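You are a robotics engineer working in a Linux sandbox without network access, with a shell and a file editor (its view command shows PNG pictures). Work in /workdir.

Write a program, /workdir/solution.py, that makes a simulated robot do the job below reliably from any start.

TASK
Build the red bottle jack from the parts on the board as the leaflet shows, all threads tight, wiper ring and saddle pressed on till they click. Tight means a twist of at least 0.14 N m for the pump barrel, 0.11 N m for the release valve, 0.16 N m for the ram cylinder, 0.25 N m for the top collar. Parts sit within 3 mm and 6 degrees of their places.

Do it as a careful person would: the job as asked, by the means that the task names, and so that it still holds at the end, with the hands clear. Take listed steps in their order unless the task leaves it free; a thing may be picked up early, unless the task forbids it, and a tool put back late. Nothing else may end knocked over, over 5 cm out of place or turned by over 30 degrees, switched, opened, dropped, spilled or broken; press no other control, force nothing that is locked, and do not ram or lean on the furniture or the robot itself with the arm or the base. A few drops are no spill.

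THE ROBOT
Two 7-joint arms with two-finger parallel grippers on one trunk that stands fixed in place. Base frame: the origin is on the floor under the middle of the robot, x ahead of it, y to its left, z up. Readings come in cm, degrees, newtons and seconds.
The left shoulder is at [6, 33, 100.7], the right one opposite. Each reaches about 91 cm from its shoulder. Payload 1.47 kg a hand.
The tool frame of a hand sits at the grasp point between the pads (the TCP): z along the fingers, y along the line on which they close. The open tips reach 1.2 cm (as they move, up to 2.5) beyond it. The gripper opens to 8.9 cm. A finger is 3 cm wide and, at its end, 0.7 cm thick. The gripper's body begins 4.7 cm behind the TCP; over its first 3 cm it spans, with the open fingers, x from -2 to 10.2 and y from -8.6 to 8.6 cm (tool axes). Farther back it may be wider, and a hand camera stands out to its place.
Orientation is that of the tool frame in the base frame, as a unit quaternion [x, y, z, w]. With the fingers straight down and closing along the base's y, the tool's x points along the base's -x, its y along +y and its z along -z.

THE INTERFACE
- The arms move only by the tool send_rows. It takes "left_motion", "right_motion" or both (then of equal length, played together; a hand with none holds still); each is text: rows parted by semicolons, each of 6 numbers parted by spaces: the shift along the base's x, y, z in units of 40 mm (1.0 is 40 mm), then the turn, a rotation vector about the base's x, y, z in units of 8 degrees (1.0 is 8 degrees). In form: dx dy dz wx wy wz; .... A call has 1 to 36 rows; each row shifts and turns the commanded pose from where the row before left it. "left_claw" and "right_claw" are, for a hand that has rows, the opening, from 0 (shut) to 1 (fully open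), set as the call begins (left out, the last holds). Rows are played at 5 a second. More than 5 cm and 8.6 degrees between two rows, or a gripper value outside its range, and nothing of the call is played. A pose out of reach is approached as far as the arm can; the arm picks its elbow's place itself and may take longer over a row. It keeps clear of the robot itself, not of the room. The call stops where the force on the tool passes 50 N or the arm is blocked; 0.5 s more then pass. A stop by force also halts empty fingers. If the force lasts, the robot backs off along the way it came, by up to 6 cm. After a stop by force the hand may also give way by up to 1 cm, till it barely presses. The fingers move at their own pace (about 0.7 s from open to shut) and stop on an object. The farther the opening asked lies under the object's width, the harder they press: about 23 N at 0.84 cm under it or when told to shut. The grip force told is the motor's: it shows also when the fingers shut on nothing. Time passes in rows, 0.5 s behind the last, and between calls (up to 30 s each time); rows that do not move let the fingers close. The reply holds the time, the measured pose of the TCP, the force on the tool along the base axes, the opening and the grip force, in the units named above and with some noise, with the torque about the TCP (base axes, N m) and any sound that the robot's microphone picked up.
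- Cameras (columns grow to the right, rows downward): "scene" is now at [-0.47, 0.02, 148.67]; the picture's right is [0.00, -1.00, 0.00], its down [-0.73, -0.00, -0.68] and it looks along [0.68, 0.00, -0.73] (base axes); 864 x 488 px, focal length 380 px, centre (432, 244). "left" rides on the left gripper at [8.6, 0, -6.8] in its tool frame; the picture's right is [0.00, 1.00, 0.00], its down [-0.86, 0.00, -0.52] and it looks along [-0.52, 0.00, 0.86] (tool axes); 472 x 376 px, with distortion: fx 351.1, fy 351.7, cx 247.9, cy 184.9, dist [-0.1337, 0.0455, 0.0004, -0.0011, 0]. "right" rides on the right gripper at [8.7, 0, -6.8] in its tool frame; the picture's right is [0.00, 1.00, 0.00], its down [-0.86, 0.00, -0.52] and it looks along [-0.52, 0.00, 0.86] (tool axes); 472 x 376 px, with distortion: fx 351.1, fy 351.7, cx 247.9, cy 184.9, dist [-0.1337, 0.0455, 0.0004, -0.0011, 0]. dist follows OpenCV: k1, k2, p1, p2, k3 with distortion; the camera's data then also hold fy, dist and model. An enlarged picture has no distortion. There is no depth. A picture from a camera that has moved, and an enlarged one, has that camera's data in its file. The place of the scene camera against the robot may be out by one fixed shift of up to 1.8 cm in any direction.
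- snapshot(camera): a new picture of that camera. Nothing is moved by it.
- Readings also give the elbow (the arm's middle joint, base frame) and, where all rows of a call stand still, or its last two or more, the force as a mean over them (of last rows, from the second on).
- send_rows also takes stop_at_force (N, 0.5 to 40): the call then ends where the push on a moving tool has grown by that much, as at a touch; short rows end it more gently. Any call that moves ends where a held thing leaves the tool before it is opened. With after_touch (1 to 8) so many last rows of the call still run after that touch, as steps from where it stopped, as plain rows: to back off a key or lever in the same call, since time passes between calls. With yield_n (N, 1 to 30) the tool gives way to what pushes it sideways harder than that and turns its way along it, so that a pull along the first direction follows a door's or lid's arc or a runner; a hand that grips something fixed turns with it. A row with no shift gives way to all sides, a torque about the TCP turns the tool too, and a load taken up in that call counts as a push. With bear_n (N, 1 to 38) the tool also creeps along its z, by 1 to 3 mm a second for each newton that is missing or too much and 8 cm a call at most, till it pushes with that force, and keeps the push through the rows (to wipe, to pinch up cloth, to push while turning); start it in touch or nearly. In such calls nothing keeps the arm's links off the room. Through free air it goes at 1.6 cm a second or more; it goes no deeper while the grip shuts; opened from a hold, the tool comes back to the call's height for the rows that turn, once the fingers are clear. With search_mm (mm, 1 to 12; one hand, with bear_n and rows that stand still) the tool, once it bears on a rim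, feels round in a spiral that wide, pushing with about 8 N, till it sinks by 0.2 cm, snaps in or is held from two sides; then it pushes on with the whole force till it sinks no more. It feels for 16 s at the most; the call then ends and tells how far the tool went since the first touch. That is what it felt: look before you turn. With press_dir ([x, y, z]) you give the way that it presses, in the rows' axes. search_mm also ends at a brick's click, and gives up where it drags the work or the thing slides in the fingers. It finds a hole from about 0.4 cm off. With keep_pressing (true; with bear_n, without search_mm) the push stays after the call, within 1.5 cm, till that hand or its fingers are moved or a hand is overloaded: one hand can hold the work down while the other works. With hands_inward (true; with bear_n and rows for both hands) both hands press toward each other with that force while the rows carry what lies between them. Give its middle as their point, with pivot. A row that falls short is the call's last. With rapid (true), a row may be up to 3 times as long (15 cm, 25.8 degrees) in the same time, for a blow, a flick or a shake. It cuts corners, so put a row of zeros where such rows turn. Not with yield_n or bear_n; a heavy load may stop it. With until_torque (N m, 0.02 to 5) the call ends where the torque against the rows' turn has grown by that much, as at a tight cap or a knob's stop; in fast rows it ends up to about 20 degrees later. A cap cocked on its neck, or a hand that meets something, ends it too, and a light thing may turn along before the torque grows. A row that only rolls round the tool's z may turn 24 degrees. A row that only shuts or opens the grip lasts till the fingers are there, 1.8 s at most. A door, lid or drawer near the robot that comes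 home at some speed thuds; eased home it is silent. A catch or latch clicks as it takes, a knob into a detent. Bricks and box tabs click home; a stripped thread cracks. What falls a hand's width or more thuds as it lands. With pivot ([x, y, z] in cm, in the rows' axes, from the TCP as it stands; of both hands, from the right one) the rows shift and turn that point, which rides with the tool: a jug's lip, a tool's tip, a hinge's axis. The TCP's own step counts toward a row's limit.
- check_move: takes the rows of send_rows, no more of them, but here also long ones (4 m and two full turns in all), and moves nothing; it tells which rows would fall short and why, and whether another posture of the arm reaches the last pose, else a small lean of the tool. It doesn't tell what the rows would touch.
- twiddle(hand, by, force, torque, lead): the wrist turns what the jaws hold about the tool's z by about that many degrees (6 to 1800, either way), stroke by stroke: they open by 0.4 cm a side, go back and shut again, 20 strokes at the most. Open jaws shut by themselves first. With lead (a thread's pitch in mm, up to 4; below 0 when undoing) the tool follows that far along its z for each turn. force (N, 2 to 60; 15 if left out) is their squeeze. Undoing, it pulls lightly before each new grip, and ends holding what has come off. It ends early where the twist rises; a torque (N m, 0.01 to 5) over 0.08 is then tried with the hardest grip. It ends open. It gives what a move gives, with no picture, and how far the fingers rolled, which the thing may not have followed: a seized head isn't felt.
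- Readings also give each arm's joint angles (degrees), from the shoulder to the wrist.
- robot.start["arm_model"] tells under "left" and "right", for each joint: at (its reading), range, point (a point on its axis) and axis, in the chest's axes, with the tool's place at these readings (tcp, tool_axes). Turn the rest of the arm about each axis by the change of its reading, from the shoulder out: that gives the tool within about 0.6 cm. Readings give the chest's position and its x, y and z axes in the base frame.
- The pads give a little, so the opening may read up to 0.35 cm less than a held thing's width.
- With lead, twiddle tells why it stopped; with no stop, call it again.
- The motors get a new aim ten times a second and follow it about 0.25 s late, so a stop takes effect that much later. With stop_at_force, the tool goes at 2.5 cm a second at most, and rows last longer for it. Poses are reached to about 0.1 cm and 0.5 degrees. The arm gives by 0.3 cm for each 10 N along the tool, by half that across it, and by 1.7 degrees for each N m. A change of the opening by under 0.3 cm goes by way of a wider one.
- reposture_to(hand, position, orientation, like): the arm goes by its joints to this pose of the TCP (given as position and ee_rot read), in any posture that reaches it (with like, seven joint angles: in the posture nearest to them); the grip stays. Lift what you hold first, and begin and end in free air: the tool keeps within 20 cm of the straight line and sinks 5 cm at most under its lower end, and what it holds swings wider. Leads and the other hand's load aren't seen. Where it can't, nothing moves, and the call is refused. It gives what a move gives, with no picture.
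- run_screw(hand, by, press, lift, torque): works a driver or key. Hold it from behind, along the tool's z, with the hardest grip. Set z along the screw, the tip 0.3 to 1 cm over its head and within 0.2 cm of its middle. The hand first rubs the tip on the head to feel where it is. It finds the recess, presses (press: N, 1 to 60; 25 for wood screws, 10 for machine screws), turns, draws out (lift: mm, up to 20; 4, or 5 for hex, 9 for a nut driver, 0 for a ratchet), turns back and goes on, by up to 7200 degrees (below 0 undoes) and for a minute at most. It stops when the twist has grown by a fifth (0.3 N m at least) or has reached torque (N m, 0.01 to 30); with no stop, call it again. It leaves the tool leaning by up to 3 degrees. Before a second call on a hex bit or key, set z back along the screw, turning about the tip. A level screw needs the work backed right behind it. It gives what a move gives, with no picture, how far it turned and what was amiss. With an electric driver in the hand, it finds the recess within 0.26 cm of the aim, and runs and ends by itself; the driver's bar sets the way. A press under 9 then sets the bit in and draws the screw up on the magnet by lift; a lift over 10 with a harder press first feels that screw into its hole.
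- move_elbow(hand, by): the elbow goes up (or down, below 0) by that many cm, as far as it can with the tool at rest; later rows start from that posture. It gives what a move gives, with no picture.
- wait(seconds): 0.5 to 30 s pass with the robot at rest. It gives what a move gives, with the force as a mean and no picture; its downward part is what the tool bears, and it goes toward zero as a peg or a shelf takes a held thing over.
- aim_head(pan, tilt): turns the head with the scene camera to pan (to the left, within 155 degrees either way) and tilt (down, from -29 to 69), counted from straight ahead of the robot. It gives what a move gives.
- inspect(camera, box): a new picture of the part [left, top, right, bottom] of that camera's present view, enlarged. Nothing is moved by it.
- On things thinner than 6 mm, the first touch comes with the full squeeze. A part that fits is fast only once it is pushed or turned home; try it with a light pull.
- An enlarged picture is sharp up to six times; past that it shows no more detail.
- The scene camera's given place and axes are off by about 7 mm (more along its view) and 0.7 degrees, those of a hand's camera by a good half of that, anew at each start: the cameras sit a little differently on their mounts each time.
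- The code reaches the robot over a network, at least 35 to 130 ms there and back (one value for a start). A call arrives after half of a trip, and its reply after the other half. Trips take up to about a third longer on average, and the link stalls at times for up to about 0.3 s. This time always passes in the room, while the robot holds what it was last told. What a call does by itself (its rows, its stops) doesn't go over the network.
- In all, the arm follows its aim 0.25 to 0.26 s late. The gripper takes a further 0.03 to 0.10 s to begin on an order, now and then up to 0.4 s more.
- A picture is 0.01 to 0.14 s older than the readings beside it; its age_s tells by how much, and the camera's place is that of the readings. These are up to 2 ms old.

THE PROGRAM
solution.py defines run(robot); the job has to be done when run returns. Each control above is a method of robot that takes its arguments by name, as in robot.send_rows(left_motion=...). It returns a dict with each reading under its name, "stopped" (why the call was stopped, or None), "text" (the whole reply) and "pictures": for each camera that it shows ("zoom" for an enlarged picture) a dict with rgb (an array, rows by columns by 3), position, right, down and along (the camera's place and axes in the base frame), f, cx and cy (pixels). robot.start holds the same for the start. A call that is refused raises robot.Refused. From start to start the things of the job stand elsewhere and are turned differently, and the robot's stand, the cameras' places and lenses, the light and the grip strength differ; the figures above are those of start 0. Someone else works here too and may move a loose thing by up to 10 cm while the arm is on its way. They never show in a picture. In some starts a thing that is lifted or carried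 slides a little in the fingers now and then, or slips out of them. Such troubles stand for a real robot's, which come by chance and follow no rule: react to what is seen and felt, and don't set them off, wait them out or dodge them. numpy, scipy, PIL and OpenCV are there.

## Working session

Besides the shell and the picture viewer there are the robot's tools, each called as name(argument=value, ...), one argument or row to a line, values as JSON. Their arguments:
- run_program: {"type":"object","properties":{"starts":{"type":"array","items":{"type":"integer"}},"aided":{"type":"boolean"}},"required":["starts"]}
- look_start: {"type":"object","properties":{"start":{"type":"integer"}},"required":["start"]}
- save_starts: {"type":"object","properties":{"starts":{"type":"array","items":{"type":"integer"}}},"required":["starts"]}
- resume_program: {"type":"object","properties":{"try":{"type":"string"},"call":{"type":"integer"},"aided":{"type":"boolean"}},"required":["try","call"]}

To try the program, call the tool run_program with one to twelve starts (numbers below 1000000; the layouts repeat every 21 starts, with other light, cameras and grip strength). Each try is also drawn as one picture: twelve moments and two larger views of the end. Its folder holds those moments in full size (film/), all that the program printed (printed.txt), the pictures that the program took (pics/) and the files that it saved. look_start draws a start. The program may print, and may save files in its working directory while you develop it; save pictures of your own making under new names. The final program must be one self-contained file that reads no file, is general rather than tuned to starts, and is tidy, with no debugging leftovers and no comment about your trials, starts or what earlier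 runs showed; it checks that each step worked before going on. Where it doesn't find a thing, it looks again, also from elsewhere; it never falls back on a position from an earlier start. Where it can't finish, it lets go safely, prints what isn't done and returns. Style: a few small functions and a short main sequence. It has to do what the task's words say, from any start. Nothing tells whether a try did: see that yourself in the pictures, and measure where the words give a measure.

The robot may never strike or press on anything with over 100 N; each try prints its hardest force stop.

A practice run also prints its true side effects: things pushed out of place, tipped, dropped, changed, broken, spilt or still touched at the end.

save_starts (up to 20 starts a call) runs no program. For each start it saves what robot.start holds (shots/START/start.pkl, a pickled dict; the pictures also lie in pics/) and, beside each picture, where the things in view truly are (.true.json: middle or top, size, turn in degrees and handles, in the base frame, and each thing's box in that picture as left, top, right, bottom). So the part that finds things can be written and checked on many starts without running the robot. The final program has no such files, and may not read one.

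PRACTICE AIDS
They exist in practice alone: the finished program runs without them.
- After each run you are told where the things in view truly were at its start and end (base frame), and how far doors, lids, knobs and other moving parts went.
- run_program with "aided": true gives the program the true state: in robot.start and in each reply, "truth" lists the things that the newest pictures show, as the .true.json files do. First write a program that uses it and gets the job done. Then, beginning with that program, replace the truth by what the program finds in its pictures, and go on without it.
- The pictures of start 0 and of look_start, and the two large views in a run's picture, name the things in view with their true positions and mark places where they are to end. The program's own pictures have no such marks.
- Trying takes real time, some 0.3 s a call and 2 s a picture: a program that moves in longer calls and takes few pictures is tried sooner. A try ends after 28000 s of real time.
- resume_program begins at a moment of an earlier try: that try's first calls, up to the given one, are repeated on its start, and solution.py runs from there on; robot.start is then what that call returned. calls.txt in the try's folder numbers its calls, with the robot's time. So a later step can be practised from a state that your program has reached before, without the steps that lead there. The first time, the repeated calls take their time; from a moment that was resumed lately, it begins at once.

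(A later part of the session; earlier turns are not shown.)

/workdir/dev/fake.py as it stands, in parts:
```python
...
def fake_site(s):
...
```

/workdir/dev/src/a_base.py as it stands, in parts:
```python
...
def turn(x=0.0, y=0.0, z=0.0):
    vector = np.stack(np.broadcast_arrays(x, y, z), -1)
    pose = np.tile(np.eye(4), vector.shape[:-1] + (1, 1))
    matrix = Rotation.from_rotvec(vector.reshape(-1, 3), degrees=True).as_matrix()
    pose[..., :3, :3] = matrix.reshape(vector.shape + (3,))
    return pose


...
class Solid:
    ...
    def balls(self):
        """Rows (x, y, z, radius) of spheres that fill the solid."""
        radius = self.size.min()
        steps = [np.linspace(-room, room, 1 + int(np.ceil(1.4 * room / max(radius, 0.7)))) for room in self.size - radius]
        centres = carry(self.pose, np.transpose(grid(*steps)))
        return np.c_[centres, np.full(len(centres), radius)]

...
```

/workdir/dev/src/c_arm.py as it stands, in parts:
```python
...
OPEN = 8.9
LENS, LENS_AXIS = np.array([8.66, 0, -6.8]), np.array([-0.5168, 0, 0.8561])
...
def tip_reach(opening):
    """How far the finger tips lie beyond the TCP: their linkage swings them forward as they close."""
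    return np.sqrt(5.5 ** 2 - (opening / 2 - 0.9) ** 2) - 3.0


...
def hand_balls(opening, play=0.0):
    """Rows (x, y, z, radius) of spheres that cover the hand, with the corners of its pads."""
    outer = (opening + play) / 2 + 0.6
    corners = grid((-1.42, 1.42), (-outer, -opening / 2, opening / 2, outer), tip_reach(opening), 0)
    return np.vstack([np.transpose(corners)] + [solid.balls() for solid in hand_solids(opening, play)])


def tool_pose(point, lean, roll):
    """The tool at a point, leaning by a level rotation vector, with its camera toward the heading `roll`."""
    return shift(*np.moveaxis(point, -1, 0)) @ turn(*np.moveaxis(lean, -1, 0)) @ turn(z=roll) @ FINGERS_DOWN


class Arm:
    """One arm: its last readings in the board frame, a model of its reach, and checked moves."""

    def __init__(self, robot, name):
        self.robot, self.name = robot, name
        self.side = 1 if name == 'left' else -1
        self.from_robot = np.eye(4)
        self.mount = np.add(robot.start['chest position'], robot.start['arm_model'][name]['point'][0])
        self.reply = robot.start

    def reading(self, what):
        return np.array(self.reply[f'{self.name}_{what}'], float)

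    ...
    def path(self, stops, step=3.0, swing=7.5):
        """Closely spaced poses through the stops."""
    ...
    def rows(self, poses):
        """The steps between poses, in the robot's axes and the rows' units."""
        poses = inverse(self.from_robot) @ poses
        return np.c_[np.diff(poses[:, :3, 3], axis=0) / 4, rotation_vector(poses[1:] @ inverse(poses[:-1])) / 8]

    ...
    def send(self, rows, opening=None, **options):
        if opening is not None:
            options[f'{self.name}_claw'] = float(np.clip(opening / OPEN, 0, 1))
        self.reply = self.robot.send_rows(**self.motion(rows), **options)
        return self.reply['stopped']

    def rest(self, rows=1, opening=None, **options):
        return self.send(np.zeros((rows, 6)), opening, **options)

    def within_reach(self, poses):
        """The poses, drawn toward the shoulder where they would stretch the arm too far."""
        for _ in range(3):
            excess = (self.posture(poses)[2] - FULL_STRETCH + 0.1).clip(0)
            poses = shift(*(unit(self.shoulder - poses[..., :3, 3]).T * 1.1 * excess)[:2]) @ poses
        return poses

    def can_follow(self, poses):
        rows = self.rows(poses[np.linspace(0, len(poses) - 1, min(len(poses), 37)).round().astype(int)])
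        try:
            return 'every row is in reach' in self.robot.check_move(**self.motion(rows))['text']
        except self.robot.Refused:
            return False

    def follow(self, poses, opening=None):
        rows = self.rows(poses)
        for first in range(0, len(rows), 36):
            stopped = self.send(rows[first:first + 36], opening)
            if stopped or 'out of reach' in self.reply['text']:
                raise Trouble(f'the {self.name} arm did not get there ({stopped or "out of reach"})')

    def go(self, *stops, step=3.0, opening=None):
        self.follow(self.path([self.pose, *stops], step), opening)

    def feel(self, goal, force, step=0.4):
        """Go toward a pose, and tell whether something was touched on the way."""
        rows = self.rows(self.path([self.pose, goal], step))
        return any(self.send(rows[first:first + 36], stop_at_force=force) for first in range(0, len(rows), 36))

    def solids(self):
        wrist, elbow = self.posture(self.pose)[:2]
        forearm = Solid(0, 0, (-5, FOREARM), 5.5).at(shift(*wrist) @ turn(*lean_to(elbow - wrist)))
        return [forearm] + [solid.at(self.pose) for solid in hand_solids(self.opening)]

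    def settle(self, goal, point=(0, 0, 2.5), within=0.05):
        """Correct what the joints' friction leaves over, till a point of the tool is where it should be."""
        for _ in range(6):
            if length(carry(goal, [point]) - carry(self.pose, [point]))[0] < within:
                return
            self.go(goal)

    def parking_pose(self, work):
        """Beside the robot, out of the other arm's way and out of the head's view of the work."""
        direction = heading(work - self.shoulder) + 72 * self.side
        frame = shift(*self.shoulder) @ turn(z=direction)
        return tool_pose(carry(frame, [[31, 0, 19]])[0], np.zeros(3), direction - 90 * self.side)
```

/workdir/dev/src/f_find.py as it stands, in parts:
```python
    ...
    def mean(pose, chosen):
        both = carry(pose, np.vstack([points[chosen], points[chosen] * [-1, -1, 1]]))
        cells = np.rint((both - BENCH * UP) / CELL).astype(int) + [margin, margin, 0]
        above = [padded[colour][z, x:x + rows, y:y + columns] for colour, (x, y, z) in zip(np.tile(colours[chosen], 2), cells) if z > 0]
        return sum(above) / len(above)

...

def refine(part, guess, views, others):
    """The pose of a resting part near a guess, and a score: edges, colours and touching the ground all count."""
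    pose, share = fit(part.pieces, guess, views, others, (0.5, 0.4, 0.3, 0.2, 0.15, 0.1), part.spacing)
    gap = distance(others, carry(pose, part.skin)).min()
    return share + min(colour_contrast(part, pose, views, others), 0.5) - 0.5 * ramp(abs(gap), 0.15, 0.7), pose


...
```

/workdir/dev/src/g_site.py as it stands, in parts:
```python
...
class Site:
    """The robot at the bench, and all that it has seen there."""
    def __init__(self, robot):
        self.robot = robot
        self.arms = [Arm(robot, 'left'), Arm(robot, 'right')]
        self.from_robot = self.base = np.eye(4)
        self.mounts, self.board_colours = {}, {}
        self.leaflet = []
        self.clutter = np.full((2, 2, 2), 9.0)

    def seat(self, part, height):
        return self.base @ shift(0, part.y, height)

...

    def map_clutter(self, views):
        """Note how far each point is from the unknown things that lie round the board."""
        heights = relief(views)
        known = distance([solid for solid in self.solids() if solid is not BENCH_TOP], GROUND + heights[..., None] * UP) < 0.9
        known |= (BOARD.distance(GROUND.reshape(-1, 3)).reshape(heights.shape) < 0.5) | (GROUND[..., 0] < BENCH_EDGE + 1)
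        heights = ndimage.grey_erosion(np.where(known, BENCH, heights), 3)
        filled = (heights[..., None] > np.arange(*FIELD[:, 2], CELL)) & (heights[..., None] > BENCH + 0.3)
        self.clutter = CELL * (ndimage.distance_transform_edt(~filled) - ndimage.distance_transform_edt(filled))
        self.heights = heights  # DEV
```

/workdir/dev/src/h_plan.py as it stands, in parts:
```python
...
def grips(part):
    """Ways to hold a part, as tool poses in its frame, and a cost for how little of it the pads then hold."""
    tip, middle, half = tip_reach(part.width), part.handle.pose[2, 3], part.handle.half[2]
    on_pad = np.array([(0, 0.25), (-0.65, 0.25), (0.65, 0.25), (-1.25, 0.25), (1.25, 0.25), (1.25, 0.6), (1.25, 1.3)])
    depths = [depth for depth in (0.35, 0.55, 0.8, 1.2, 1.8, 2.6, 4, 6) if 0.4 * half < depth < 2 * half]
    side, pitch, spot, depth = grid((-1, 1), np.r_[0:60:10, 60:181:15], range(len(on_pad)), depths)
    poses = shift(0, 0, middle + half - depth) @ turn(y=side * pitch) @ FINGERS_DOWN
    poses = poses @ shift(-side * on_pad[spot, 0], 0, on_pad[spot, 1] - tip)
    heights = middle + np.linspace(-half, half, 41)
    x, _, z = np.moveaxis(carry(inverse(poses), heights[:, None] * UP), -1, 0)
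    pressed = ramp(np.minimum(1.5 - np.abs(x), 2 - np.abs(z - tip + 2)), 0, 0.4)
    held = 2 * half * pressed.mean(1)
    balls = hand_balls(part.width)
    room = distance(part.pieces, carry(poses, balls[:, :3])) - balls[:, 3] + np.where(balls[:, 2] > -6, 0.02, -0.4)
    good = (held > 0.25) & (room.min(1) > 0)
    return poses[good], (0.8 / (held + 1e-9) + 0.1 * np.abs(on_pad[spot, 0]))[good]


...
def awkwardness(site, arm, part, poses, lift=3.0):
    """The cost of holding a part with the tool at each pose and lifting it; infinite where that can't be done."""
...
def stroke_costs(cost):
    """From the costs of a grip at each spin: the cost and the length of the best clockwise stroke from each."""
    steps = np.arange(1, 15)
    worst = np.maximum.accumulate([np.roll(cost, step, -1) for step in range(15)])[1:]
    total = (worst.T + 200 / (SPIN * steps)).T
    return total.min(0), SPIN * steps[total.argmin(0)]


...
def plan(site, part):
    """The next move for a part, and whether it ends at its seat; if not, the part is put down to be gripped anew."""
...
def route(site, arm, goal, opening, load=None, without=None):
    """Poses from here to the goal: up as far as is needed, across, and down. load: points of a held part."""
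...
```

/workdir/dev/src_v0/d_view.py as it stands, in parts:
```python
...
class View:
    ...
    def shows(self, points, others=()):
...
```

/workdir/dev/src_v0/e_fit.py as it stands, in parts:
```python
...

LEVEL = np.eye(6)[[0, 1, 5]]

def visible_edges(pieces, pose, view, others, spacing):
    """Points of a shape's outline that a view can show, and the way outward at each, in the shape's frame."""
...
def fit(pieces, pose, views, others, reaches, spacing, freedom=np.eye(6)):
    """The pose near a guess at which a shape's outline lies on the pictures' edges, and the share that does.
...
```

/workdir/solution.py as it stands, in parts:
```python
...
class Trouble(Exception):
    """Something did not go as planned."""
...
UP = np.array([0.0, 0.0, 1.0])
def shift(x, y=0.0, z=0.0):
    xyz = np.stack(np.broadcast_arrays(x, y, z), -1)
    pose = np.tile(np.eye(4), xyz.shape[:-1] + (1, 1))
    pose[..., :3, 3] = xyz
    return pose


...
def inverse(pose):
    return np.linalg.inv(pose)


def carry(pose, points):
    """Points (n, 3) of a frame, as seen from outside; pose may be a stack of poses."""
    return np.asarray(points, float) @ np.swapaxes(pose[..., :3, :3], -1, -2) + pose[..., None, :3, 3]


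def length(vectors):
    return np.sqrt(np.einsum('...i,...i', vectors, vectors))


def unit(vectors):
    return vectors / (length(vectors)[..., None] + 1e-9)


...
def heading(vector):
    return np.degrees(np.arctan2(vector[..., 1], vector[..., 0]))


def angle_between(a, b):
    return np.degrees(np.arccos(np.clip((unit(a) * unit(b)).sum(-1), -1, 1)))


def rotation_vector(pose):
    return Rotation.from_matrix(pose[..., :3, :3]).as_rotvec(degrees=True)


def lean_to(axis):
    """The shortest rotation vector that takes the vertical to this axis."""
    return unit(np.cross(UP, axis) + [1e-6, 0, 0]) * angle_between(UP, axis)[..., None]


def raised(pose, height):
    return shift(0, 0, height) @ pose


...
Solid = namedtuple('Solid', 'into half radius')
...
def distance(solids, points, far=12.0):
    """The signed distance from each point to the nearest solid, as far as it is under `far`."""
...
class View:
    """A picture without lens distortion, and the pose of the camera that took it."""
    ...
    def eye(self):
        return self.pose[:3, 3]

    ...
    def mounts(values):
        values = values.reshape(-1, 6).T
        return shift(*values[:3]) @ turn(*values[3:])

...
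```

View /tmp/m.png

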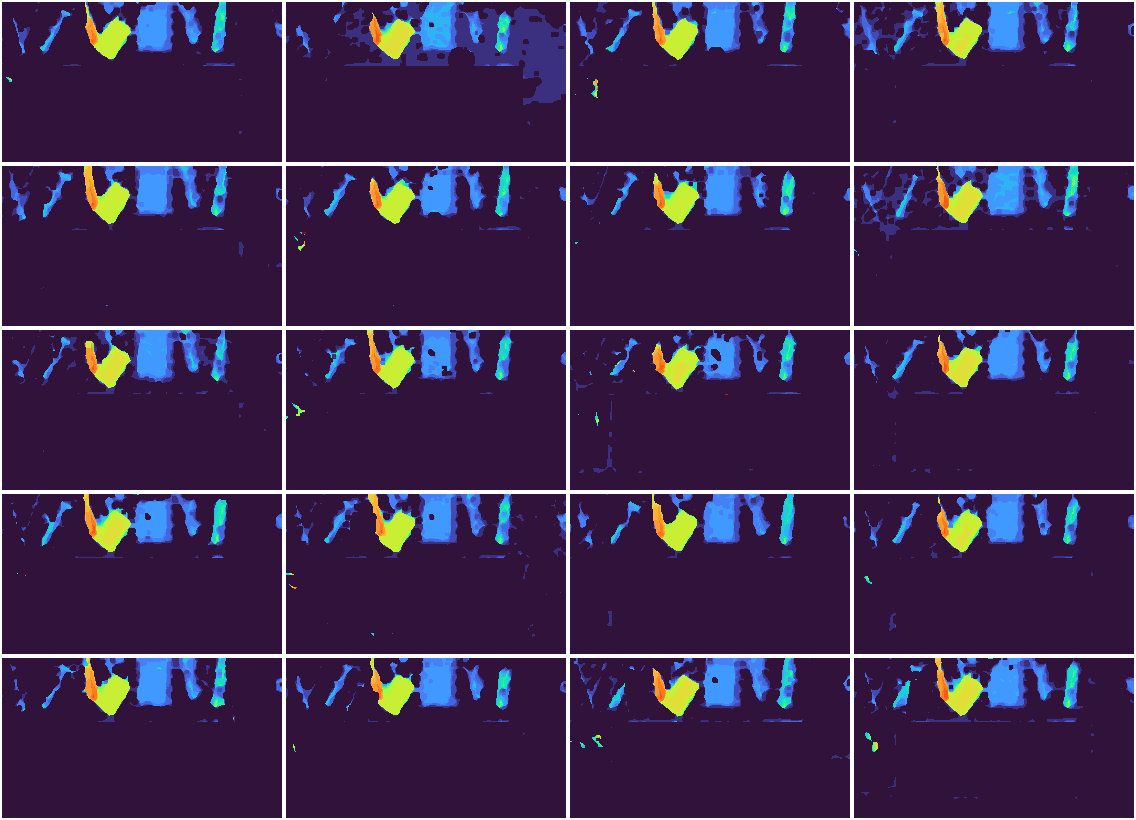

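```bash
cd /workdir/dev; cat > plantest.py <<'E'
from fake import *
AB=dict(zip([p.name for p in PARTS],'chk bar plu rel cyl sea tan ram col wip sad'.split()))
for s in map(int,sys.argv[1:]):
    site=fake_site(s);t0=time.time();line=f'{s:2}'
    for p in PARTS:
        line+=f' |{AB[p.name]}'
        for k in range(4):
            try: m,final=plan(site,p)
            except Trouble: line+=' XX(%.1f %.1f)'%plan.last[:2];break
            pitch=np.degrees(np.arctan2(-m.grip[0,2],-m.grip[2,2]))
            line+=f' {m.arm.name[0]}{pitch:.0f}:{m.cost:.1f}'+('(%.1f %.1f)'%plan.last[:2] if m.cost>8 else '')
            p.pose=m.goal
            if final:break
        p.pose=site.seat(p,p.heights.seated)@turn(z=90)
    print(line,round(time.time()-t0),flush=True)
E
export OMP_NUM_THREADS=1; python - <<'E'
import sys;sys.path.insert(0,'.')
from fake import *
print([len(grips(p)[0]) for p in PARTS],len(hand_balls(2,.9)))
E
time (python plantest.py 11 20 16 & python plantest.py 4 18 19; wait)
```

```text
[0, 0, 0, 0, 0, 0, 0, 0, 0, 0, 0] 81Traceback (most recent call last):
  File "/workdir/dev/plantest.py", line 8, in <module>
    try: m,final=plan(site,p)
                 ~~~~^^^^^^^^
  File "/workdir/dev/src/h_plan.py", line 101, in plan
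    direct = best_move(site, part, start, seat)
  File "/workdir/dev/src/h_plan.py", line 77, in best_move
    best = np.unravel_index(total.argmin(), total.shape)
                            ~~~~~~~~~~~~^^
ValueError: attempt to get argmin of an empty sequence
Traceback (most recent call last):
  File "/workdir/dev/plantest.py", line 8, in <module>
    try: m,final=plan(site,p)
                 ~~~~^^^^^^^^
  File "/workdir/dev/src/h_plan.py", line 101, in plan
    direct = best_move(site, part, start, seat)
  File "/workdir/dev/src/h_plan.py", line 77, in best_move
    best = np.unravel_index(total.argmin(), total.shape)
                            ~~~~~~~~~~~~^^
ValueError: attempt to get argmin of an empty sequence

real	0m0.558s
user	0m0.816s
sys	0m0.132s
```

```bash
cd /workdir/dev; sed -i 's/room = distance(part.pieces, carry(poses, balls\[:, :3\])) -/room = distance(part.pieces, carry(poses, balls[:, :3]), 6.0) -/' src/h_plan.py; sed -i 's/1.4 \* room \/ max(radius, 0.7)/1.6 * room \/ max(radius, 0.55) - 0.01/' src/a_base.py
export OMP_NUM_THREADS=1; python - <<'E'
import sys;sys.path.insert(0,'.')
from fake import *
print([len(grips(p)[0]) for p in PARTS],len(hand_balls(2,.9)))
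E
time (python plantest.py 11 20 16 & python plantest.py 4 18 19; wait)
```

```text
[588, 488, 734, 462, 522, 328, 536, 328, 586, 536, 568] 105
 4 |chk r-0:2.8 |bar r-0:2.9 |plu r-10:2.4 |rel r-20:2.9 |cyl r-0:2.0 |sea l-40:4.3 |tan l-30:2.5 |ram XX(1.0 inf) |col r-20:4.4 |wip r-10:4.9 |sad r-20:3.0 7
11 |chk l-0:2.8 |bar r10:2.6 |plu r-10:2.3 |rel l-0:2.4 |cyl r-0:2.0 |sea l-40:4.3 |tan l-10:2.1 |ram XX(1.0 inf) |col r-0:3.2 |wip r-0:4.5 |sad r-0:2.8 11
20 |chk r-10:2.9 |bar l-20:3.4 |plu l-10:2.3 |rel l-10:3.2 |cyl l-10:2.3 |sea l-40:4.3 |tan l-10:2.1 |ram XX(1.0 inf) |col l-30:4.6 |wip l-20:5.0 |sad l-10:2.9 7
18 |chk l-0:2.7 |bar l-20:2.6 |plu l-0:2.2 |rel l-0:2.4 |cyl l-0:2.0 |sea l-40:4.3 |tan l60:3.3 |ram XX(1.0 inf) |col l-10:3.2 |wip l-0:4.5 |sad l180:7.7 l-90:5.2 12
19 |chk r-10:2.8 |bar l-40:3.8 |plu r-10:2.3 |rel l-0:2.4 |cyl l-20:2.7 |sea l-40:4.3 |tan l50:3.3 |ram XX(1.0 inf) |col l-30:4.8 |wip l-20:5.0 |sad l-20:3.0 7
16 |chk r-0:5.3 |bar r-105:3.1 r40:5.5 |plu r-0:2.2 |rel r-0:2.5 |cyl r-30:2.7 |sea l-40:4.3 |tan l-30:2.5 |ram XX(1.0 inf) |col r-20:4.4 |wip r-10:4.9 |sad l-180:7.4 r-90:5.2 19
real	0m38.108s
user	0m59.994s
sys	0m4.250s
```

```bash
cd /workdir/dev; sed -i 's/if 0.4 \* half < depth/if 0.25 * half < depth/' src/h_plan.py; export OMP_NUM_THREADS=1; (python plantest.py $(seq 0 2 20) & python plantest.py $(seq 1 2 20); wait) | sort -n | sed 's/-0:/0:/g'
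```

```text
 0 |chk l10:2.8 |bar r10:2.6 |plu l0:2.2 |rel r-40:4.6 |cyl l0:2.0 |sea l-40:4.3 |tan l0:2.0 |ram l-10:2.1 |col r0:3.6 |wip l0:4.5 |sad r-90:5.2 13
 1 |chk r0:2.8 |bar r0:2.8 |plu r0:2.2 |rel l0:2.4 |cyl l-20:2.5 |sea l-40:4.3 |tan l-10:2.1 |ram r-20:2.3 |col r-20:4.4 |wip r-10:4.9 |sad r-10:2.8 12
 2 |chk XX(2.6 1.4) |bar l-10:3.0 |plu l0:2.2 |rel l0:2.4 |cyl l0:2.0 |sea l-40:4.3 |tan l-10:2.1 |ram l-10:2.2 |col l0:3.2 |wip l0:4.5 |sad l-10:2.8 17
 3 |chk r-10:2.8 |bar r0:2.9 |plu r0:2.2 |rel r0:2.5 |cyl l60:4.2 r0:2.0 |sea l-40:4.3 |tan r-20:2.3 |ram r-20:2.3 |col r-20:4.4 |wip r-10:4.9 |sad r-20:3.0 11
 4 |chk r0:2.8 |bar r0:2.9 |plu r-10:2.4 |rel r-20:2.9 |cyl r0:2.0 |sea l-40:4.3 |tan l-30:2.5 |ram r-20:2.3 |col r-20:4.4 |wip r-10:4.9 |sad r-20:3.0 8
 5 |chk r-90:5.5 |bar r10:2.6 |plu r0:2.2 |rel l20:4.3 |cyl l0:2.0 |sea l-40:4.3 |tan l0:2.0 |ram l-10:2.1 |col r0:3.6 |wip l0:4.5 |sad l-10:2.8 12
 6 |chk r0:2.8 |bar r0:3.2 |plu r-10:2.3 |rel l0:2.7 |cyl l-20:2.9 |sea l-40:4.3 |tan l-20:2.2 |ram r-30:2.5 |col r-30:4.4 |wip l-20:5.0 |sad l-20:3.0 9
 7 |chk r-10:2.9 |bar l-10:3.0 |plu r-90:5.2 |rel l0:2.4 |cyl l-10:2.0 |sea l-40:4.3 |tan l-10:2.1 |ram l-10:2.2 |col l-30:4.3 |wip l0:4.5 |sad r-20:3.0 8
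 8 |chk r0:2.7 |bar r-135:4.7 r40:5.4 |plu r0:2.2 |rel l0:2.4 |cyl l-20:2.7 |sea l-40:4.3 |tan l-20:2.2 |ram r-10:2.2 |col r0:3.4 |wip r0:4.7 |sad r-10:2.9 21
 9 |chk l-90:5.4 |bar l-30:3.8 |plu r-10:2.3 |rel l0:2.4 |cyl l-20:2.7 |sea l-40:4.3 |tan l-20:2.2 |ram l-30:2.5 |col l-40:4.9 |wip l-20:5.0 |sad l-20:3.0 7
10 |chk r0:2.7 |bar r0:2.8 |plu r50:4.6 |rel l-10:3.0 |cyl l0:2.0 |sea l-40:4.3 |tan l-10:2.1 |ram l-20:2.3 |col r-30:4.8 |wip l-10:4.9 |sad r-30:3.8 9
11 |chk l0:2.8 |bar r10:2.6 |plu r-10:2.3 |rel l0:2.4 |cyl r0:2.0 |sea l-40:4.3 |tan l-10:2.1 |ram r-10:2.1 |col r0:3.2 |wip r0:4.5 |sad r0:2.8 13
12 |chk l-10:2.8 |bar r-90:7.7 |plu r90:2.9 r-90:5.0 |rel l0:2.4 |cyl l-20:2.7 |sea l-40:4.3 |tan l-20:2.2 |ram l-30:2.5 |col l-30:4.8 |wip l-20:5.0 |sad r-75:4.6 16
13 |chk l75:3.4 l-90:5.2 |bar l-20:3.1 |plu r-10:2.3 |rel l-20:2.6 |cyl l0:2.0 |sea l-40:4.3 |tan l60:3.7 |ram l-20:2.3 |col r-20:4.2 |wip l-10:4.9 |sad l30:3.7 19
14 |chk r0:2.8 |bar r10:2.7 |plu r0:2.2 |rel r0:2.4 |cyl r0:2.0 |sea l-40:4.3 |tan r-20:2.2 |ram r-10:2.1 |col r0:3.2 |wip r0:4.5 |sad r0:2.8 9
15 |chk l0:2.7 |bar r0:2.8 |plu r-10:2.3 |rel l-20:2.6 |cyl l0:2.0 |sea l-40:4.3 |tan l-10:2.1 |ram l-20:2.3 |col r-20:3.8 |wip l-10:4.9 |sad r-10:2.9 9
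16 |chk r0:5.3 |bar r-105:3.1 r40:5.5 |plu r0:2.2 |rel r0:2.5 |cyl r-30:2.7 |sea l-40:4.3 |tan l-30:2.5 |ram r-20:2.3 |col r-20:4.4 |wip r-10:4.9 |sad l-180:7.4 r-90:5.2 19
17 |chk r0:2.7 |bar r0:2.8 |plu r0:2.2 |rel l0:2.4 |cyl l0:2.1 |sea l-40:4.3 |tan l50:3.6 |ram r-20:2.3 |col r-20:3.5 |wip r-10:4.9 |sad r-10:2.8 9
18 |chk l0:2.7 |bar l-20:2.6 |plu l0:2.2 |rel l0:2.4 |cyl l0:2.0 |sea l-40:4.3 |tan l60:3.3 |ram l0:2.1 |col l-10:3.2 |wip l0:4.5 |sad l180:7.7 l-90:5.2 15
19 |chk r-10:2.8 |bar l-40:3.8 |plu r-10:2.3 |rel l0:2.4 |cyl l-20:2.7 |sea l-40:4.3 |tan l50:3.3 |ram l-30:2.5 |col l-30:4.8 |wip l-20:5.0 |sad l-20:3.0 7
20 |chk r-10:2.9 |bar l-20:3.4 |plu l-10:2.3 |rel l-10:3.2 |cyl l-10:2.3 |sea l-40:4.3 |tan l-10:2.1 |ram l-20:2.3 |col l-30:4.6 |wip l-20:5.0 |sad l-10:2.9 8
```

```bash
cd /workdir/dev; python - <<'E'
s=open('src/c_arm.py').read()
a=s.index('    def parking_pose')
s=s[:a]+'''    def parking_pose(self, work):
        """Beside the robot and out of the other arm's way, with the hand's camera on the work."""
        bearing = heading(self.shoulder - work) - 25 * self.side
        lean = carry(turn(z=bearing), [[0, 30, 0]])[0]
        return self.within_reach(viewing_pose(work + 4 * UP, lean, bearing, 60))


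'''
s=s.replace('''class Arm:''','''def viewing_pose(target, lean, roll, reach):
    """A tool pose whose camera looks at the target from so far away."""
    return tool_pose(target, lean, roll) @ shift(*-(LENS + np.multiply.outer(reach, LENS_AXIS)).T)


class Arm:''')
s=s.replace('''        self.reply = robot.start
''','''        self.reply = robot.start
        self.part = self.held = None
''')
open('src/c_arm.py','w').write(s)

s=open('src/g_site.py').read()
s=s.replace('''        self.leaflet = []
''','''        self.finders = {camera: View(camera, picture) for camera, picture in robot.start['pictures'].items()}
        self.lenses = {arm.name: inverse(arm.pose) @ self.finders[arm.name].given for arm in self.arms}
        self.leaflet = []
''')
s=s.replace('''    def map_clutter''','''    def snapshot(self, camera):
        return self.view(camera, self.robot.snapshot(camera=camera))

    def view(self, camera, reply):
        view = View(camera, *reply['pictures'].values())
        view.pose = self.from_robot @ view.given @ self.mounts.get(camera, np.eye(4))
        view.blockers = [solid for arm in self.arms for solid in arm.solids() if solid.distance(view.eye) > 1]
        view.board_colour = self.board_colours.get(camera)
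        return view

    def close_ups(self, points, cameras=('scene', 'left', 'right'), margin=1.5):
        """Enlarged pictures of some points, by each camera that has them in view."""
        for arm in self.arms:
            self.finders[arm.name].pose = arm.pose @ self.lenses[arm.name]
        views = []
        for finder in map(self.finders.get, cameras):
            pixels, size = finder.pixels(points), finder.rgb.shape[1::-1]
            border = margin * finder.focal[0] / length(points.mean(0) - finder.eye) + 8
            box = np.clip([pixels.min(0) - border, pixels.max(0) + border], 0, size).astype(int)
            if finder.shows(points).mean() > 0.1:
                views.append(self.view(finder.camera, self.robot.inspect(camera=finder.camera, box=box.ravel().tolist())))
        return views

    def map_clutter''')
open('src/g_site.py','w').write(s)
E
cat > src/j_work.py <<'E'
# ---------------------------------------------------------------- handling the parts

DOWNWARD = [0, 0, -1]


def travel(site, arm, goal, opening=None):
    load = carry(arm.held, arm.part.skin) if arm.part else None
    poses = route(site, arm, goal, opening or arm.opening, load)
    if not arm.can_follow(poses):
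        raise Trouble(f'the {arm.name} arm finds no way to its goal')
    arm.follow(poses, opening)


def park(site, arm):
    travel(site, arm, arm.parking_pose(np.zeros(3)))
    arm.rest(opening=OPEN)


def clear_of(part, pose):
    """The tool pose, drawn up between its own pads till they are above the part."""
    away = unit(UP - pose[2, 1] * pose[:3, 1])
    depth = (carry(part.pose, part.skin) @ away).max() - (carry(pose, hand_balls(part.width)[:8, :3]) @ away).min()
    return shift(*away * (depth + 1.2)) @ pose


def take(site, part, move):
    arm, tip = move.arm, (0, 0, tip_reach(part.width))
    travel(site, arm, clear_of(part, move.start @ move.grip), part.width + PLAY)
    arm.rest()
    views = site.close_ups(carry(part.pose, part.skin))
    pose, share = fit(part.pieces, move.start, views, site.solids(part), (0.4, 0.3, 0.2, 0.1, 0.1), part.spacing, LEVEL)
    note('take', part, pose, views, share, (pose - move.start)[:3, 3])  # DEV
    if share < 0.2 or length(part.middle(pose) - part.middle(part.pose)) > 0.4:
        raise Trouble(f'the {part.name} is no longer where it was')
    goal = shift(*part.middle(pose) - part.middle(part.pose)) @ move.start @ move.grip
    arm.settle(clear_of(part, goal), tip, 0.1)
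    if arm.feel(goal, 5, 0.3):
        raise Trouble(f'the fingers met something beside the {part.name}')
    arm.settle(goal, tip)
    arm.rest(opening=0)
    trace('  shut', arm.opening, arm.force)  # DEV
    arm.part, arm.held, part.pose = part, inverse(move.grip), None
    check_grip(arm)


def check_grip(arm):
    if abs(arm.opening - arm.part.width + 0.1) > 0.35:
        raise Trouble(f'the {arm.part.name} is not in the fingers as it should be')


def let_go(arm):
    part, arm.part = arm.part, None
    part.pose = arm.pose @ arm.held
    arm.rest(2, opening=part.width + PLAY)
    arm.go(clear_of(part, arm.pose), step=1.5)


def measure_grip(site, arm):
    """See how the part sits between the pads: it may have slid or swung."""
    check_grip(arm)
    part, tool = arm.part, arm.pose
    freedom = np.array([np.r_[tool[:3, 0], 0, 0, 0], np.r_[tool[:3, 2], 0, 0, 0], np.r_[0, 0, 0, tool[:3, 1]]])
    views = site.close_ups(carry(tool @ arm.held, part.skin))
    pose, share = fit(part.pieces, tool @ arm.held, views, site.solids(), (0.5, 0.4, 0.3, 0.2, 0.1, 0.1), part.spacing, freedom)
    change = inverse(tool) @ pose  # DEV
    note('held', part, pose, views, share, (change - arm.held)[:3, 3], rotation_vector(change @ inverse(arm.held))[1])  # DEV
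    arm.held = inverse(tool) @ pose


def foot_height(arm):
    return (arm.pose @ arm.held)[2, 3]


def insert(site, arm, spin):
    part, heights = arm.part, arm.part.heights

    def tool_at(height):
        return site.seat(part, height) @ spin @ inverse(arm.held)

    travel(site, arm, tool_at(heights.clear + 1.2))
    arm.rest()
    measure_grip(site, arm)
    for height in sorted({heights.clear, heights.entry}, reverse=True):
        touched = arm.feel(tool_at(height + 0.3), 4, 0.3)
        arm.settle(tool_at(height + 0.3), arm.held[:3, 3], 0.04)
    touched = arm.feel(tool_at(heights.entry - 0.5), 3, 0.1) or arm.feel(tool_at(heights.free), 4, 0.25)
    trace('  lowered', touched, (arm.pose @ arm.held)[:3, 3], arm.force)  # DEV
    if foot_height(arm) > heights.entry - 0.1:
        arm.rest(10, bear_n=6, press_dir=DOWNWARD, search_mm=3)
        trace('  searched', (arm.pose @ arm.held)[:3, 3], arm.force, extra(arm.reply))  # DEV


def twist(arm, centre):
    """The torque with which the work resists a clockwise turn about an upright axis."""
    return arm.reading('torque')[2] + np.cross(arm.pose[:3, 3] - centre, arm.force)[2] / 100


def swung(pose, centre, angle, step):
    return shift(*centre) @ turn(z=np.linspace(0, angle, 2 + int(abs(angle) / step))) @ shift(*-centre) @ pose


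def screw(site, arm):
    part = arm.part
    centre = site.seat(part, 0)[:3, 3]
    start = shift(*(centre - (arm.pose @ arm.held)[:3, 3])[:2]) @ arm.pose
    lowest = raised(shift(*centre) @ SPINS @ shift(*-centre) @ start, part.heights.seated - foot_height(arm))
    angle = stroke_costs(awkwardness(site, arm, part, lowest, 0.5).clip(max=20))[1] if part.round else 180
    for count in range(int(2500 / angle)):
        stopped = arm.send(arm.rows(swung(arm.pose, centre, -angle, 8)), bear_n=6, press_dir=DOWNWARD, until_torque=part.twist)
        trace('  stroke', count, angle, bool(stopped), (arm.pose @ arm.held)[:3, 3], arm.opening, arm.force, twist(arm, centre), true(site, part) if count % 2 == 0 else '')  # DEV
        if stopped:
            for k in range(5):  # DEV
                arm.send(np.vstack([arm.rows(swung(arm.pose, centre, -3 * (k > 0), 2)), np.zeros((5, 6))]))  # DEV
                trace('   more', heading(arm.pose[:3, 1]), arm.force, arm.reading('torque')[2], twist(arm, centre), true(site, part))  # DEV
                if twist(arm, centre) > 2 * part.twist: break  # DEV
            if twist(arm, centre) > part.twist:
                return
        start = raised(start, arm.pose[2, 3] - start[2, 3])
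        arm.rest(opening=part.width + PLAY)
        lift = 0.3 if part.round else 2.2
        arm.send(arm.rows(np.vstack([[arm.pose], [raised(arm.pose, lift)], swung(raised(arm.pose, lift), centre, heading((start @ inverse(arm.pose))[:3, 0]) % 360, 8)])))
        arm.settle(raised(start, lift), within=0.1)
        arm.settle(start)
        arm.rest(opening=0)
    raise Trouble(f'the {part.name} does not get tight')


def press(arm):
    for force in (8, 14, 20, 27, 35):
        arm.rest(8, bear_n=force, press_dir=DOWNWARD)
        trace('  press', force, foot_height(arm), arm.force, extra(arm.reply))  # DEV
        if 'click' in arm.reply['text']:
            return


def fit_part(site, part):
    for _ in range(4):
        locate(site, part)
        move, final = plan(site, part)
        arm = move.arm
        trace(part.name, arm.name, 'pitch', np.degrees(np.arctan2(-move.grip[0, 2], -move.grip[2, 2])), move.cost, final, 't', arm.reply['time'])  # DEV
        take(site, part, move)
        arm.go(raised(arm.pose, 2.6), step=1.0)
        if final:
            insert(site, arm, inverse(site.seat(part, part.heights.free)) @ move.goal)
            if part.twist:
                screw(site, arm)
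            if part.clicks:
                press(arm)
        else:
            travel(site, arm, raised(move.goal @ move.grip, 1.5))
            arm.rest()
            measure_grip(site, arm)
            arm.go(raised(move.goal @ inverse(arm.held), 0.6), step=1.0)
            arm.feel(raised(move.goal @ inverse(arm.held), -0.3), 2.5, 0.08)
        let_go(arm)
        park(site, arm)
        trace('  end', true(site, part))  # DEV
        if final:
            part.pose = site.seat(part, part.heights.seated) @ turn(z=heading(part.pose[:3, 0]))
            locate(site, part)
            return


def locate(site, part):
    views = site.close_ups(carry(part.pose, part.skin))
    score, pose = refine(part, part.pose, views, site.solids(part))
    note('locate', part, pose, views, score, pose[2, 3])  # DEV
    if score > 0.5:
        part.pose = pose


E
python - <<'E'
s=open('/workdir/dev/src/f_find.py').read()
s=s.replace('''    gap = distance(others, carry(pose, part.skin)).min()
''','''    squared, squared_share = fit(part.pieces, square(part, pose), views, others, (0.2, 0.15, 0.1), part.spacing, UPRIGHT)
    if squared_share > share - 0.04:
        pose, share = squared, squared_share + 0.04
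    gap = distance(others, carry(pose, part.skin)).min()
''')
s=s.replace('''def refine(''','''def square(part, pose):
    """The nearest pose in which the part stands upright or lies level."""
    lean, middle = lean_to(pose[:3, 2]), part.middle(pose)
    return shift(*middle) @ turn(*unit(lean) * 90 * np.rint(length(lean) / 90) - lean) @ shift(*-middle) @ pose


def refine(''')
open('/workdir/dev/src/f_find.py','w').write(s)
s=open('/workdir/dev/src/e_fit.py').read()
s=s.replace("LEVEL = np.eye(6)[[0, 1, 5]]","LEVEL, UPRIGHT = np.eye(6)[[0, 1, 5]], np.eye(6)[[0, 1, 2, 5]]")
open('/workdir/dev/src/e_fit.py','w').write(s)
E
cat > src/z_dev.py <<'E'
exec(open('/workdir/dev/devtools.py').read())  # DEV
E
cat > devtools.py <<'E'
import pickle, time, os, re, sys, traceback
np.set_printoptions(suppress=True, precision=2, linewidth=200)
BASES={0:(57,4),5:(57,4),1:(62,-1),17:(62,-1),2:(62,9),7:(62,9),3:(67,-11),4:(67,-11),16:(67,-11),6:(67,-1),8:(62,-6),9:(67,4),12:(67,4),19:(67,4),10:(62,4),13:(62,4),15:(62,4),11:(57,-1),14:(62,-11),20:(67,9),18:(48.08,53.74)}
def true_board(s): return shift(*BASES[s%21],87.4)@turn(z=45*(s%21==18))
INRUN='_start' in os.path.basename(os.getcwd())
DEV={'truth':{},'calls':0,'n':0,'site':None,'t':0}
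def fmt(a): return ' '.join(re.sub(r'\s+',' ',str(round(float(v),2) if isinstance(v,(float,np.floating)) else v)) for v in a)
def trace(*a):
    if INRUN: open('trace.txt','a').write(fmt(a)+'\n')
    else: print(fmt(a),flush=True)
def extra(r): return [l[:200] for l in r['text'].split('\n') if not l.startswith(('left_','right_','time','chest','head pan','left joints','right joints','stops so far'))]
class Spy:
    def __init__(s,robot): s.r=robot;s.start=robot.start;s.Refused=robot.Refused
    def __getattr__(s,n):
        def call(**k):
            DEV['calls']+=1;short={a:(f"{v.count(';')+1}r" if a.endswith('motion') else v) for a,v in k.items()}
            try: r=getattr(s.r,n)(**k)
            except s.Refused as e:
                open('log.txt','a').write(f"{DEV['calls']} {n} {short} REFUSED {e}\n");raise
            if 'truth' in r and r.get('pictures'): DEV['truth'].update({t['name']:dict(t,call=DEV['calls']) for t in r['truth']})
            h='left' if 'left_motion' in k or k.get('hand')=='left' else 'right';DEV['t']=r.get('time',DEV['t'])
            more=[r.get(f'{h}_{w}') for w in('position','wrist_force','torque','gripper_width','joint angles')] if f'{h}_position' in r else ''
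            open('log.txt','a').write(f"{DEV['calls']} t{DEV['t']} {n} {short} {more} {extra(r) if n not in('inspect','snapshot') else ''}\n")
            if 'sound' in r['text'] or 'heard' in r['text']: trace('  SOUND',DEV['calls'],extra(r))
            return r
        return call
def truth_of(part):
    t=DEV['truth'].get(part.name)
    if not t or t['call']<DEV['calls']-3: return None
    return carry(DEV['site'].from_robot,[t['centre']])[0],t['tilt'],t['yaw']
def true(site,part):
    if not DEV['truth']: return ''
    site.robot.snapshot(camera='scene');t=truth_of(part)
    if t is None:
        site.robot.snapshot(camera='left');site.robot.snapshot(camera='right');t=truth_of(part)
    return 'TRUE none' if t is None else fmt(['TRUE',t[0]-[0,0,part.height/2],t[1],t[2]])
def overlay(views,pieces,pose,others=(),size=300):
    c=carry(pose,[np.mean([p.pose[:3,3] for p in pieces],0)])[0];half=max(p.size.max() for p in pieces)*1.15+1.2;out=[]
    for v in views:
        q=v.pixels(c);k=half*v.focal[0]/length(v.eye-c);src=cv2.GaussianBlur(v.rgb,(0,0),.8*k/size) if k>size*.8 else v.rgb
        M=np.array([[2*k/size,0,q[0]-k],[0,2*k/size,q[1]-k]]);im=cv2.warpAffine(src,M,(size,size),flags=cv2.INTER_CUBIC|cv2.WARP_INVERSE_MAP)
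        P,_=visible_edges(pieces,pose,v,others,half/14)
        for u in (v.pixels(carry(pose,P))-q+k)*size/2/k: cv2.circle(im,tuple(int(x) for x in (u*8).clip(-1e5,1e5)),7,(0,255,0),-1,cv2.LINE_AA,3)
        out.append(im)
    return out
def note(tag,part,pose,views,*more):
    DEV['n']+=1;t=truth_of(part)
    trace(f"  #{DEV['n']} {tag}",''.join(v.camera[0] for v in views),*more,'tilt',angle_between(pose[:3,2],UP),*(['ERR',part.middle(pose)-t[0],t[1]] if t else []))
    if INRUN and views:
        os.makedirs('ov',exist_ok=True);site=DEV['site'];out=overlay(views,part.pieces,pose,site.solids(part))
        im=np.hstack((out+[0*out[0]]*3)[:max(3,min(len(out),6))]);cv2.putText(im,f"{DEV['n']} {tag}",(4,14),0,.5,(255,255,0),1)
        cv2.imwrite(f"ov/{DEV['n']:03}_{tag}.jpg",im[...,::-1])
        light=[]
        for v in views:
            d={k:x for k,x in v.__dict__.items() if k not in('tones','colours','unblocked','rgb','blockers')}
            d['jpg']=cv2.imencode('.jpg',v.rgb,[cv2.IMWRITE_JPEG_QUALITY,95])[1];d['blockers']=[b.__dict__ for b in v.blockers];light.append(d)
        pickle.dump(dict(part=part.name,pose=pose,views=light,others=[b.__dict__ for b in site.solids(part)],truth=t,arms=[(a.pose,a.opening,a.held if a.part else None) for a in site.arms],old=part.pose,base=site.base),open(f"ov/{DEV['n']:03}_{tag}.pkl",'wb'))
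def start_number(): return int(os.getcwd().split('_start')[1])
KEEP=('from_robot','base','mounts','board_colours','clutter')
def save_state(site,k):
    d={a:getattr(site,a) for a in KEEP};d['clutter']=d['clutter'].astype('f2');d['leaflet']=[b.__dict__ for b in site.leaflet];d['poses']=[p.pose for p in PARTS]
    if k and os.path.exists('state0.pkl'): d['clutter']=os.path.abspath('state0.pkl')
    pickle.dump(d,open(f'state{k}.pkl','wb'));trace('STATE',k,'call',DEV['calls'],'t',DEV['t'])
def solid_from(d):
    b=Solid.__new__(Solid);b.__dict__.update(d);return b
def load_state(site,f):
    d=pickle.load(open(f,'rb'))
    if isinstance(d['clutter'],str): d['clutter']=pickle.load(open(d['clutter'],'rb'))['clutter']
    for a in KEEP: setattr(site,a,d[a])
    site.clutter=site.clutter.astype('f4');site.leaflet=[solid_from(b) for b in d['leaflet']]
    for p,q in zip(PARTS,d['poses']): p.pose=q
    for a in site.arms: a.from_robot=site.from_robot
E
cat > mkstate.py <<'E'
from fake import *
for s in range(21):
    site=fake_site(s);views=load(s)[0];site.mounts=pickle.load(open(f'data/m{s}.pkl','rb'));site.board_colours={v.camera:v.board_colour for v in views}
    save_state(site,0);os.rename('state0.pkl',f'data/state{s}.pkl')
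E
python mkstate.py >/dev/null
cat > main_mech.py <<'E'
def run(robot):
    robot=Spy(robot)
    if not robot.start.get('pictures') or 'arm_model' not in robot.start or len(robot.start['pictures'])<3:
        first=pickle.load(open(f'/workdir/shots/{start_number()%21}/start.pkl','rb'))
        robot.start={**first,**robot.wait(seconds=.5),'pictures':{c:robot.snapshot(camera=c)['pictures'][c] for c in('scene','left','right')}}
    site=DEV['site']=Site(robot)
    load_state(site,STATE or f'/workdir/dev/data/state{start_number()}.pkl')
    site.finders['scene'].pose=site.from_robot@site.finders['scene'].given
    try:
        for a in site.arms: park(site,a)
        for k,part in list(enumerate(PARTS))[FIRST:LAST]:
            save_state(site,k);fit_part(site,part)
    except Exception:
        trace(traceback.format_exc()[-700:])
E
cat > build.sh <<'E'
#!/bin/bash
# build.sh final | dev | <main file> [python settings]
cd /workdir/dev
if [ "$1" = final ]; then cat src/*.py | grep -v '# DEV$' > ../solution.py
elif [ "$1" = dev ]; then cat src/*.py > ../solution.py
else (cat src/*.py; echo "STATE,FIRST,LAST=None,0,11"; echo "$2"; cat $1) > ../solution.py; fi
python -c "import ast;ast.parse(open('/workdir/solution.py').read())"; wc -l ../solution.py
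E
chmod +x build.sh; ./build.sh main_mech.py; df -h /workdir | tail -1
```

```text
1195 ../solution.py
/dev/vda        252G  2.7G   79G   4% /
```

run_program(
  starts=[11,20],
  aided=true,
)

```text
start 11: the program ran to its end; ended at 92 s after 76 calls; force stops 0; side effects: bj barrel is still touched; picture: runs/012_start11/film.png
truly, at the start (base frame, cm): check valve middle [42.0, 16.0, 86.9], turned 2.0 degrees; pump plunger middle [61.7, -10.9, 90.1], turned -23.0 degrees; tank seal middle [49.0, 19.5, 88.9], turned -90.0 degrees; oil tank middle [59.7, 26.0, 92.2], turned 81.0 degrees; ram middle [58.0, -13.8, 94.5], turned -90.0 degrees; pump barrel middle [41.6, 3.2, 88.3], turned 121.0 degrees; release valve middle [48.5, 11.2, 89.4], turned -90.0 degrees; ram cylinder middle [53.6, -15.0, 93.0], turned 16.0 degrees; top collar middle [60.6, -28.6, 88.6], turned -108.0 degrees; wiper ring middle [47.7, 3.5, 89.0], turned -90.0 degrees; saddle middle [66.4, -14.3, 87.1], turned 169.0 degrees; vice jaw middle [40.7, -43.5, 93.0], slid to 0.0 (shut 0.0, open 8.0); jack board middle [53.5, -1.0, 87.7], turned -90.0 degrees; vice screw bar middle [33.3, -43.5, 90.6], turned to 0.0 degrees (shut 0.0, open 200.0); jack base middle [57.0, -1.0, 89.1], turned -90.0 degrees
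truly, at the end (base frame, cm): check valve middle [57.0, -6.2, 89.1], turned 31.0 degrees; pump plunger middle [61.7, -10.9, 90.1], turned -23.0 degrees; tank seal middle [49.0, 19.5, 88.9], turned -90.0 degrees; oil tank middle [59.7, 26.0, 92.2], turned 81.0 degrees; ram middle [58.0, -13.8, 94.5], turned -90.0 degrees; pump barrel middle [56.9, -6.2, 93.0], turned 27.0 degrees; release valve middle [48.5, 11.2, 89.4], turned -90.0 degrees; ram cylinder middle [53.6, -15.0, 93.0], turned 16.0 degrees; top collar middle [60.6, -28.6, 88.6], turned -108.0 degrees; wiper ring middle [47.7, 3.5, 89.0], turned -90.0 degrees; saddle middle [66.4, -14.3, 87.1], turned 169.0 degrees; jack base middle [57.0, -1.0, 89.1], turned -90.0 degrees; jack board middle [53.5, -1.0, 87.7], turned -90.0 degrees; steel base plate middle [76.0, -4.5, 86.5], turned -90.0 degrees; sanding block middle [72.5, 7.5, 87.5], turned -32.0 degrees; rag drawer middle [58.3, -21.8, 75.3], slid to 0.0 (shut 0.0, open 32.0)
truly, parts that move: vice jaw slides from 0 (shut) to 80 (open) mm: 0 at the start, 0 to 0 on the way, 0 at the end; vice screw bar turns from 0 (shut) to 200 (open) degrees: 0 at the start, 0 to 0 on the way, 0 at the end; tool drawer slides from 0 (shut) to 320 (open) mm: 0 at the start, 0 to 0 on the way, 0 at the end; rag drawer slides from 0 (shut) to 320 (open) mm: 0 at the start, 0 to 0 on the way, 0 at the end

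start 20: the program ran to its end; ended at 97 s after 75 calls; force stops 0; side effects: bj barrel is still touched; picture: runs/012_start20/film.png
truly, at the start (base frame, cm): check valve middle [65.1, -17.8, 88.3], turned -171.0 degrees; pump plunger middle [51.2, -12.1, 88.7], turned 145.0 degrees; tank seal middle [59.0, 29.5, 88.9], turned -90.0 degrees; oil tank middle [72.2, 27.9, 92.2], turned -67.0 degrees; ram middle [68.0, -3.8, 94.5], turned -90.0 degrees; pump barrel middle [54.3, -0.6, 89.7], turned -25.0 degrees; release valve middle [58.5, 21.2, 89.4], turned -90.0 degrees; ram cylinder middle [72.2, 19.2, 93.0], turned -112.0 degrees; top collar middle [70.8, -10.4, 88.6], turned 85.0 degrees; wiper ring middle [57.7, 13.5, 89.0], turned -90.0 degrees; saddle middle [51.9, 28.7, 87.1], turned 131.0 degrees; vice screw bar middle [43.3, -33.5, 90.6], turned to 0.0 degrees (shut 0.0, open 200.0); vice jaw middle [50.8, -33.5, 93.0], slid to 0.0 (shut 0.0, open 8.0); jack board middle [63.5, 9.0, 87.7], turned -90.0 degrees; jack base middle [67.0, 9.0, 89.1], turned -90.0 degrees
truly, at the end (base frame, cm): check valve middle [67.0, 3.8, 89.1], turned 103.0 degrees; pump plunger middle [51.2, -12.1, 88.7], turned 145.0 degrees; tank seal middle [59.0, 29.5, 88.9], turned -90.0 degrees; oil tank middle [72.2, 27.9, 92.2], turned -67.0 degrees; ram middle [68.0, -3.8, 94.5], turned -90.0 degrees; pump barrel middle [67.0, 3.8, 93.0], turned 133.0 degrees; release valve middle [58.5, 21.2, 89.4], turned -90.0 degrees; ram cylinder middle [72.2, 19.2, 93.0], turned -112.0 degrees; top collar middle [70.8, -10.4, 88.6], turned 85.0 degrees; wiper ring middle [57.7, 13.5, 89.0], turned -90.0 degrees; saddle middle [51.9, 28.7, 87.1],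 turned 131.0 degrees; jack base middle [67.0, 9.0, 89.1], turned -90.0 degrees; jack board middle [63.5, 9.0, 87.7], turned -90.0 degrees; steel base plate middle [86.0, 5.5, 86.5], turned -90.0 degrees; sanding block middle [82.5, 17.5, 87.5], turned -32.0 degrees; rag drawer middle [68.3, -11.8, 75.3], slid to 0.0 (shut 0.0, open 32.0)
truly, parts that move: vice screw bar turns from 0 (shut) to 200 (open) degrees: 0 at the start, 0 to 0 on the way, 0 at the end; vice jaw slides from 0 (shut) to 80 (open) mm: 0 at the start, 0 to 0 on the way, 0 at the end; rag drawer slides from 0 (shut) to 320 (open) mm: 0 at the start, 0 to 0 on the way, 0 at the end
```

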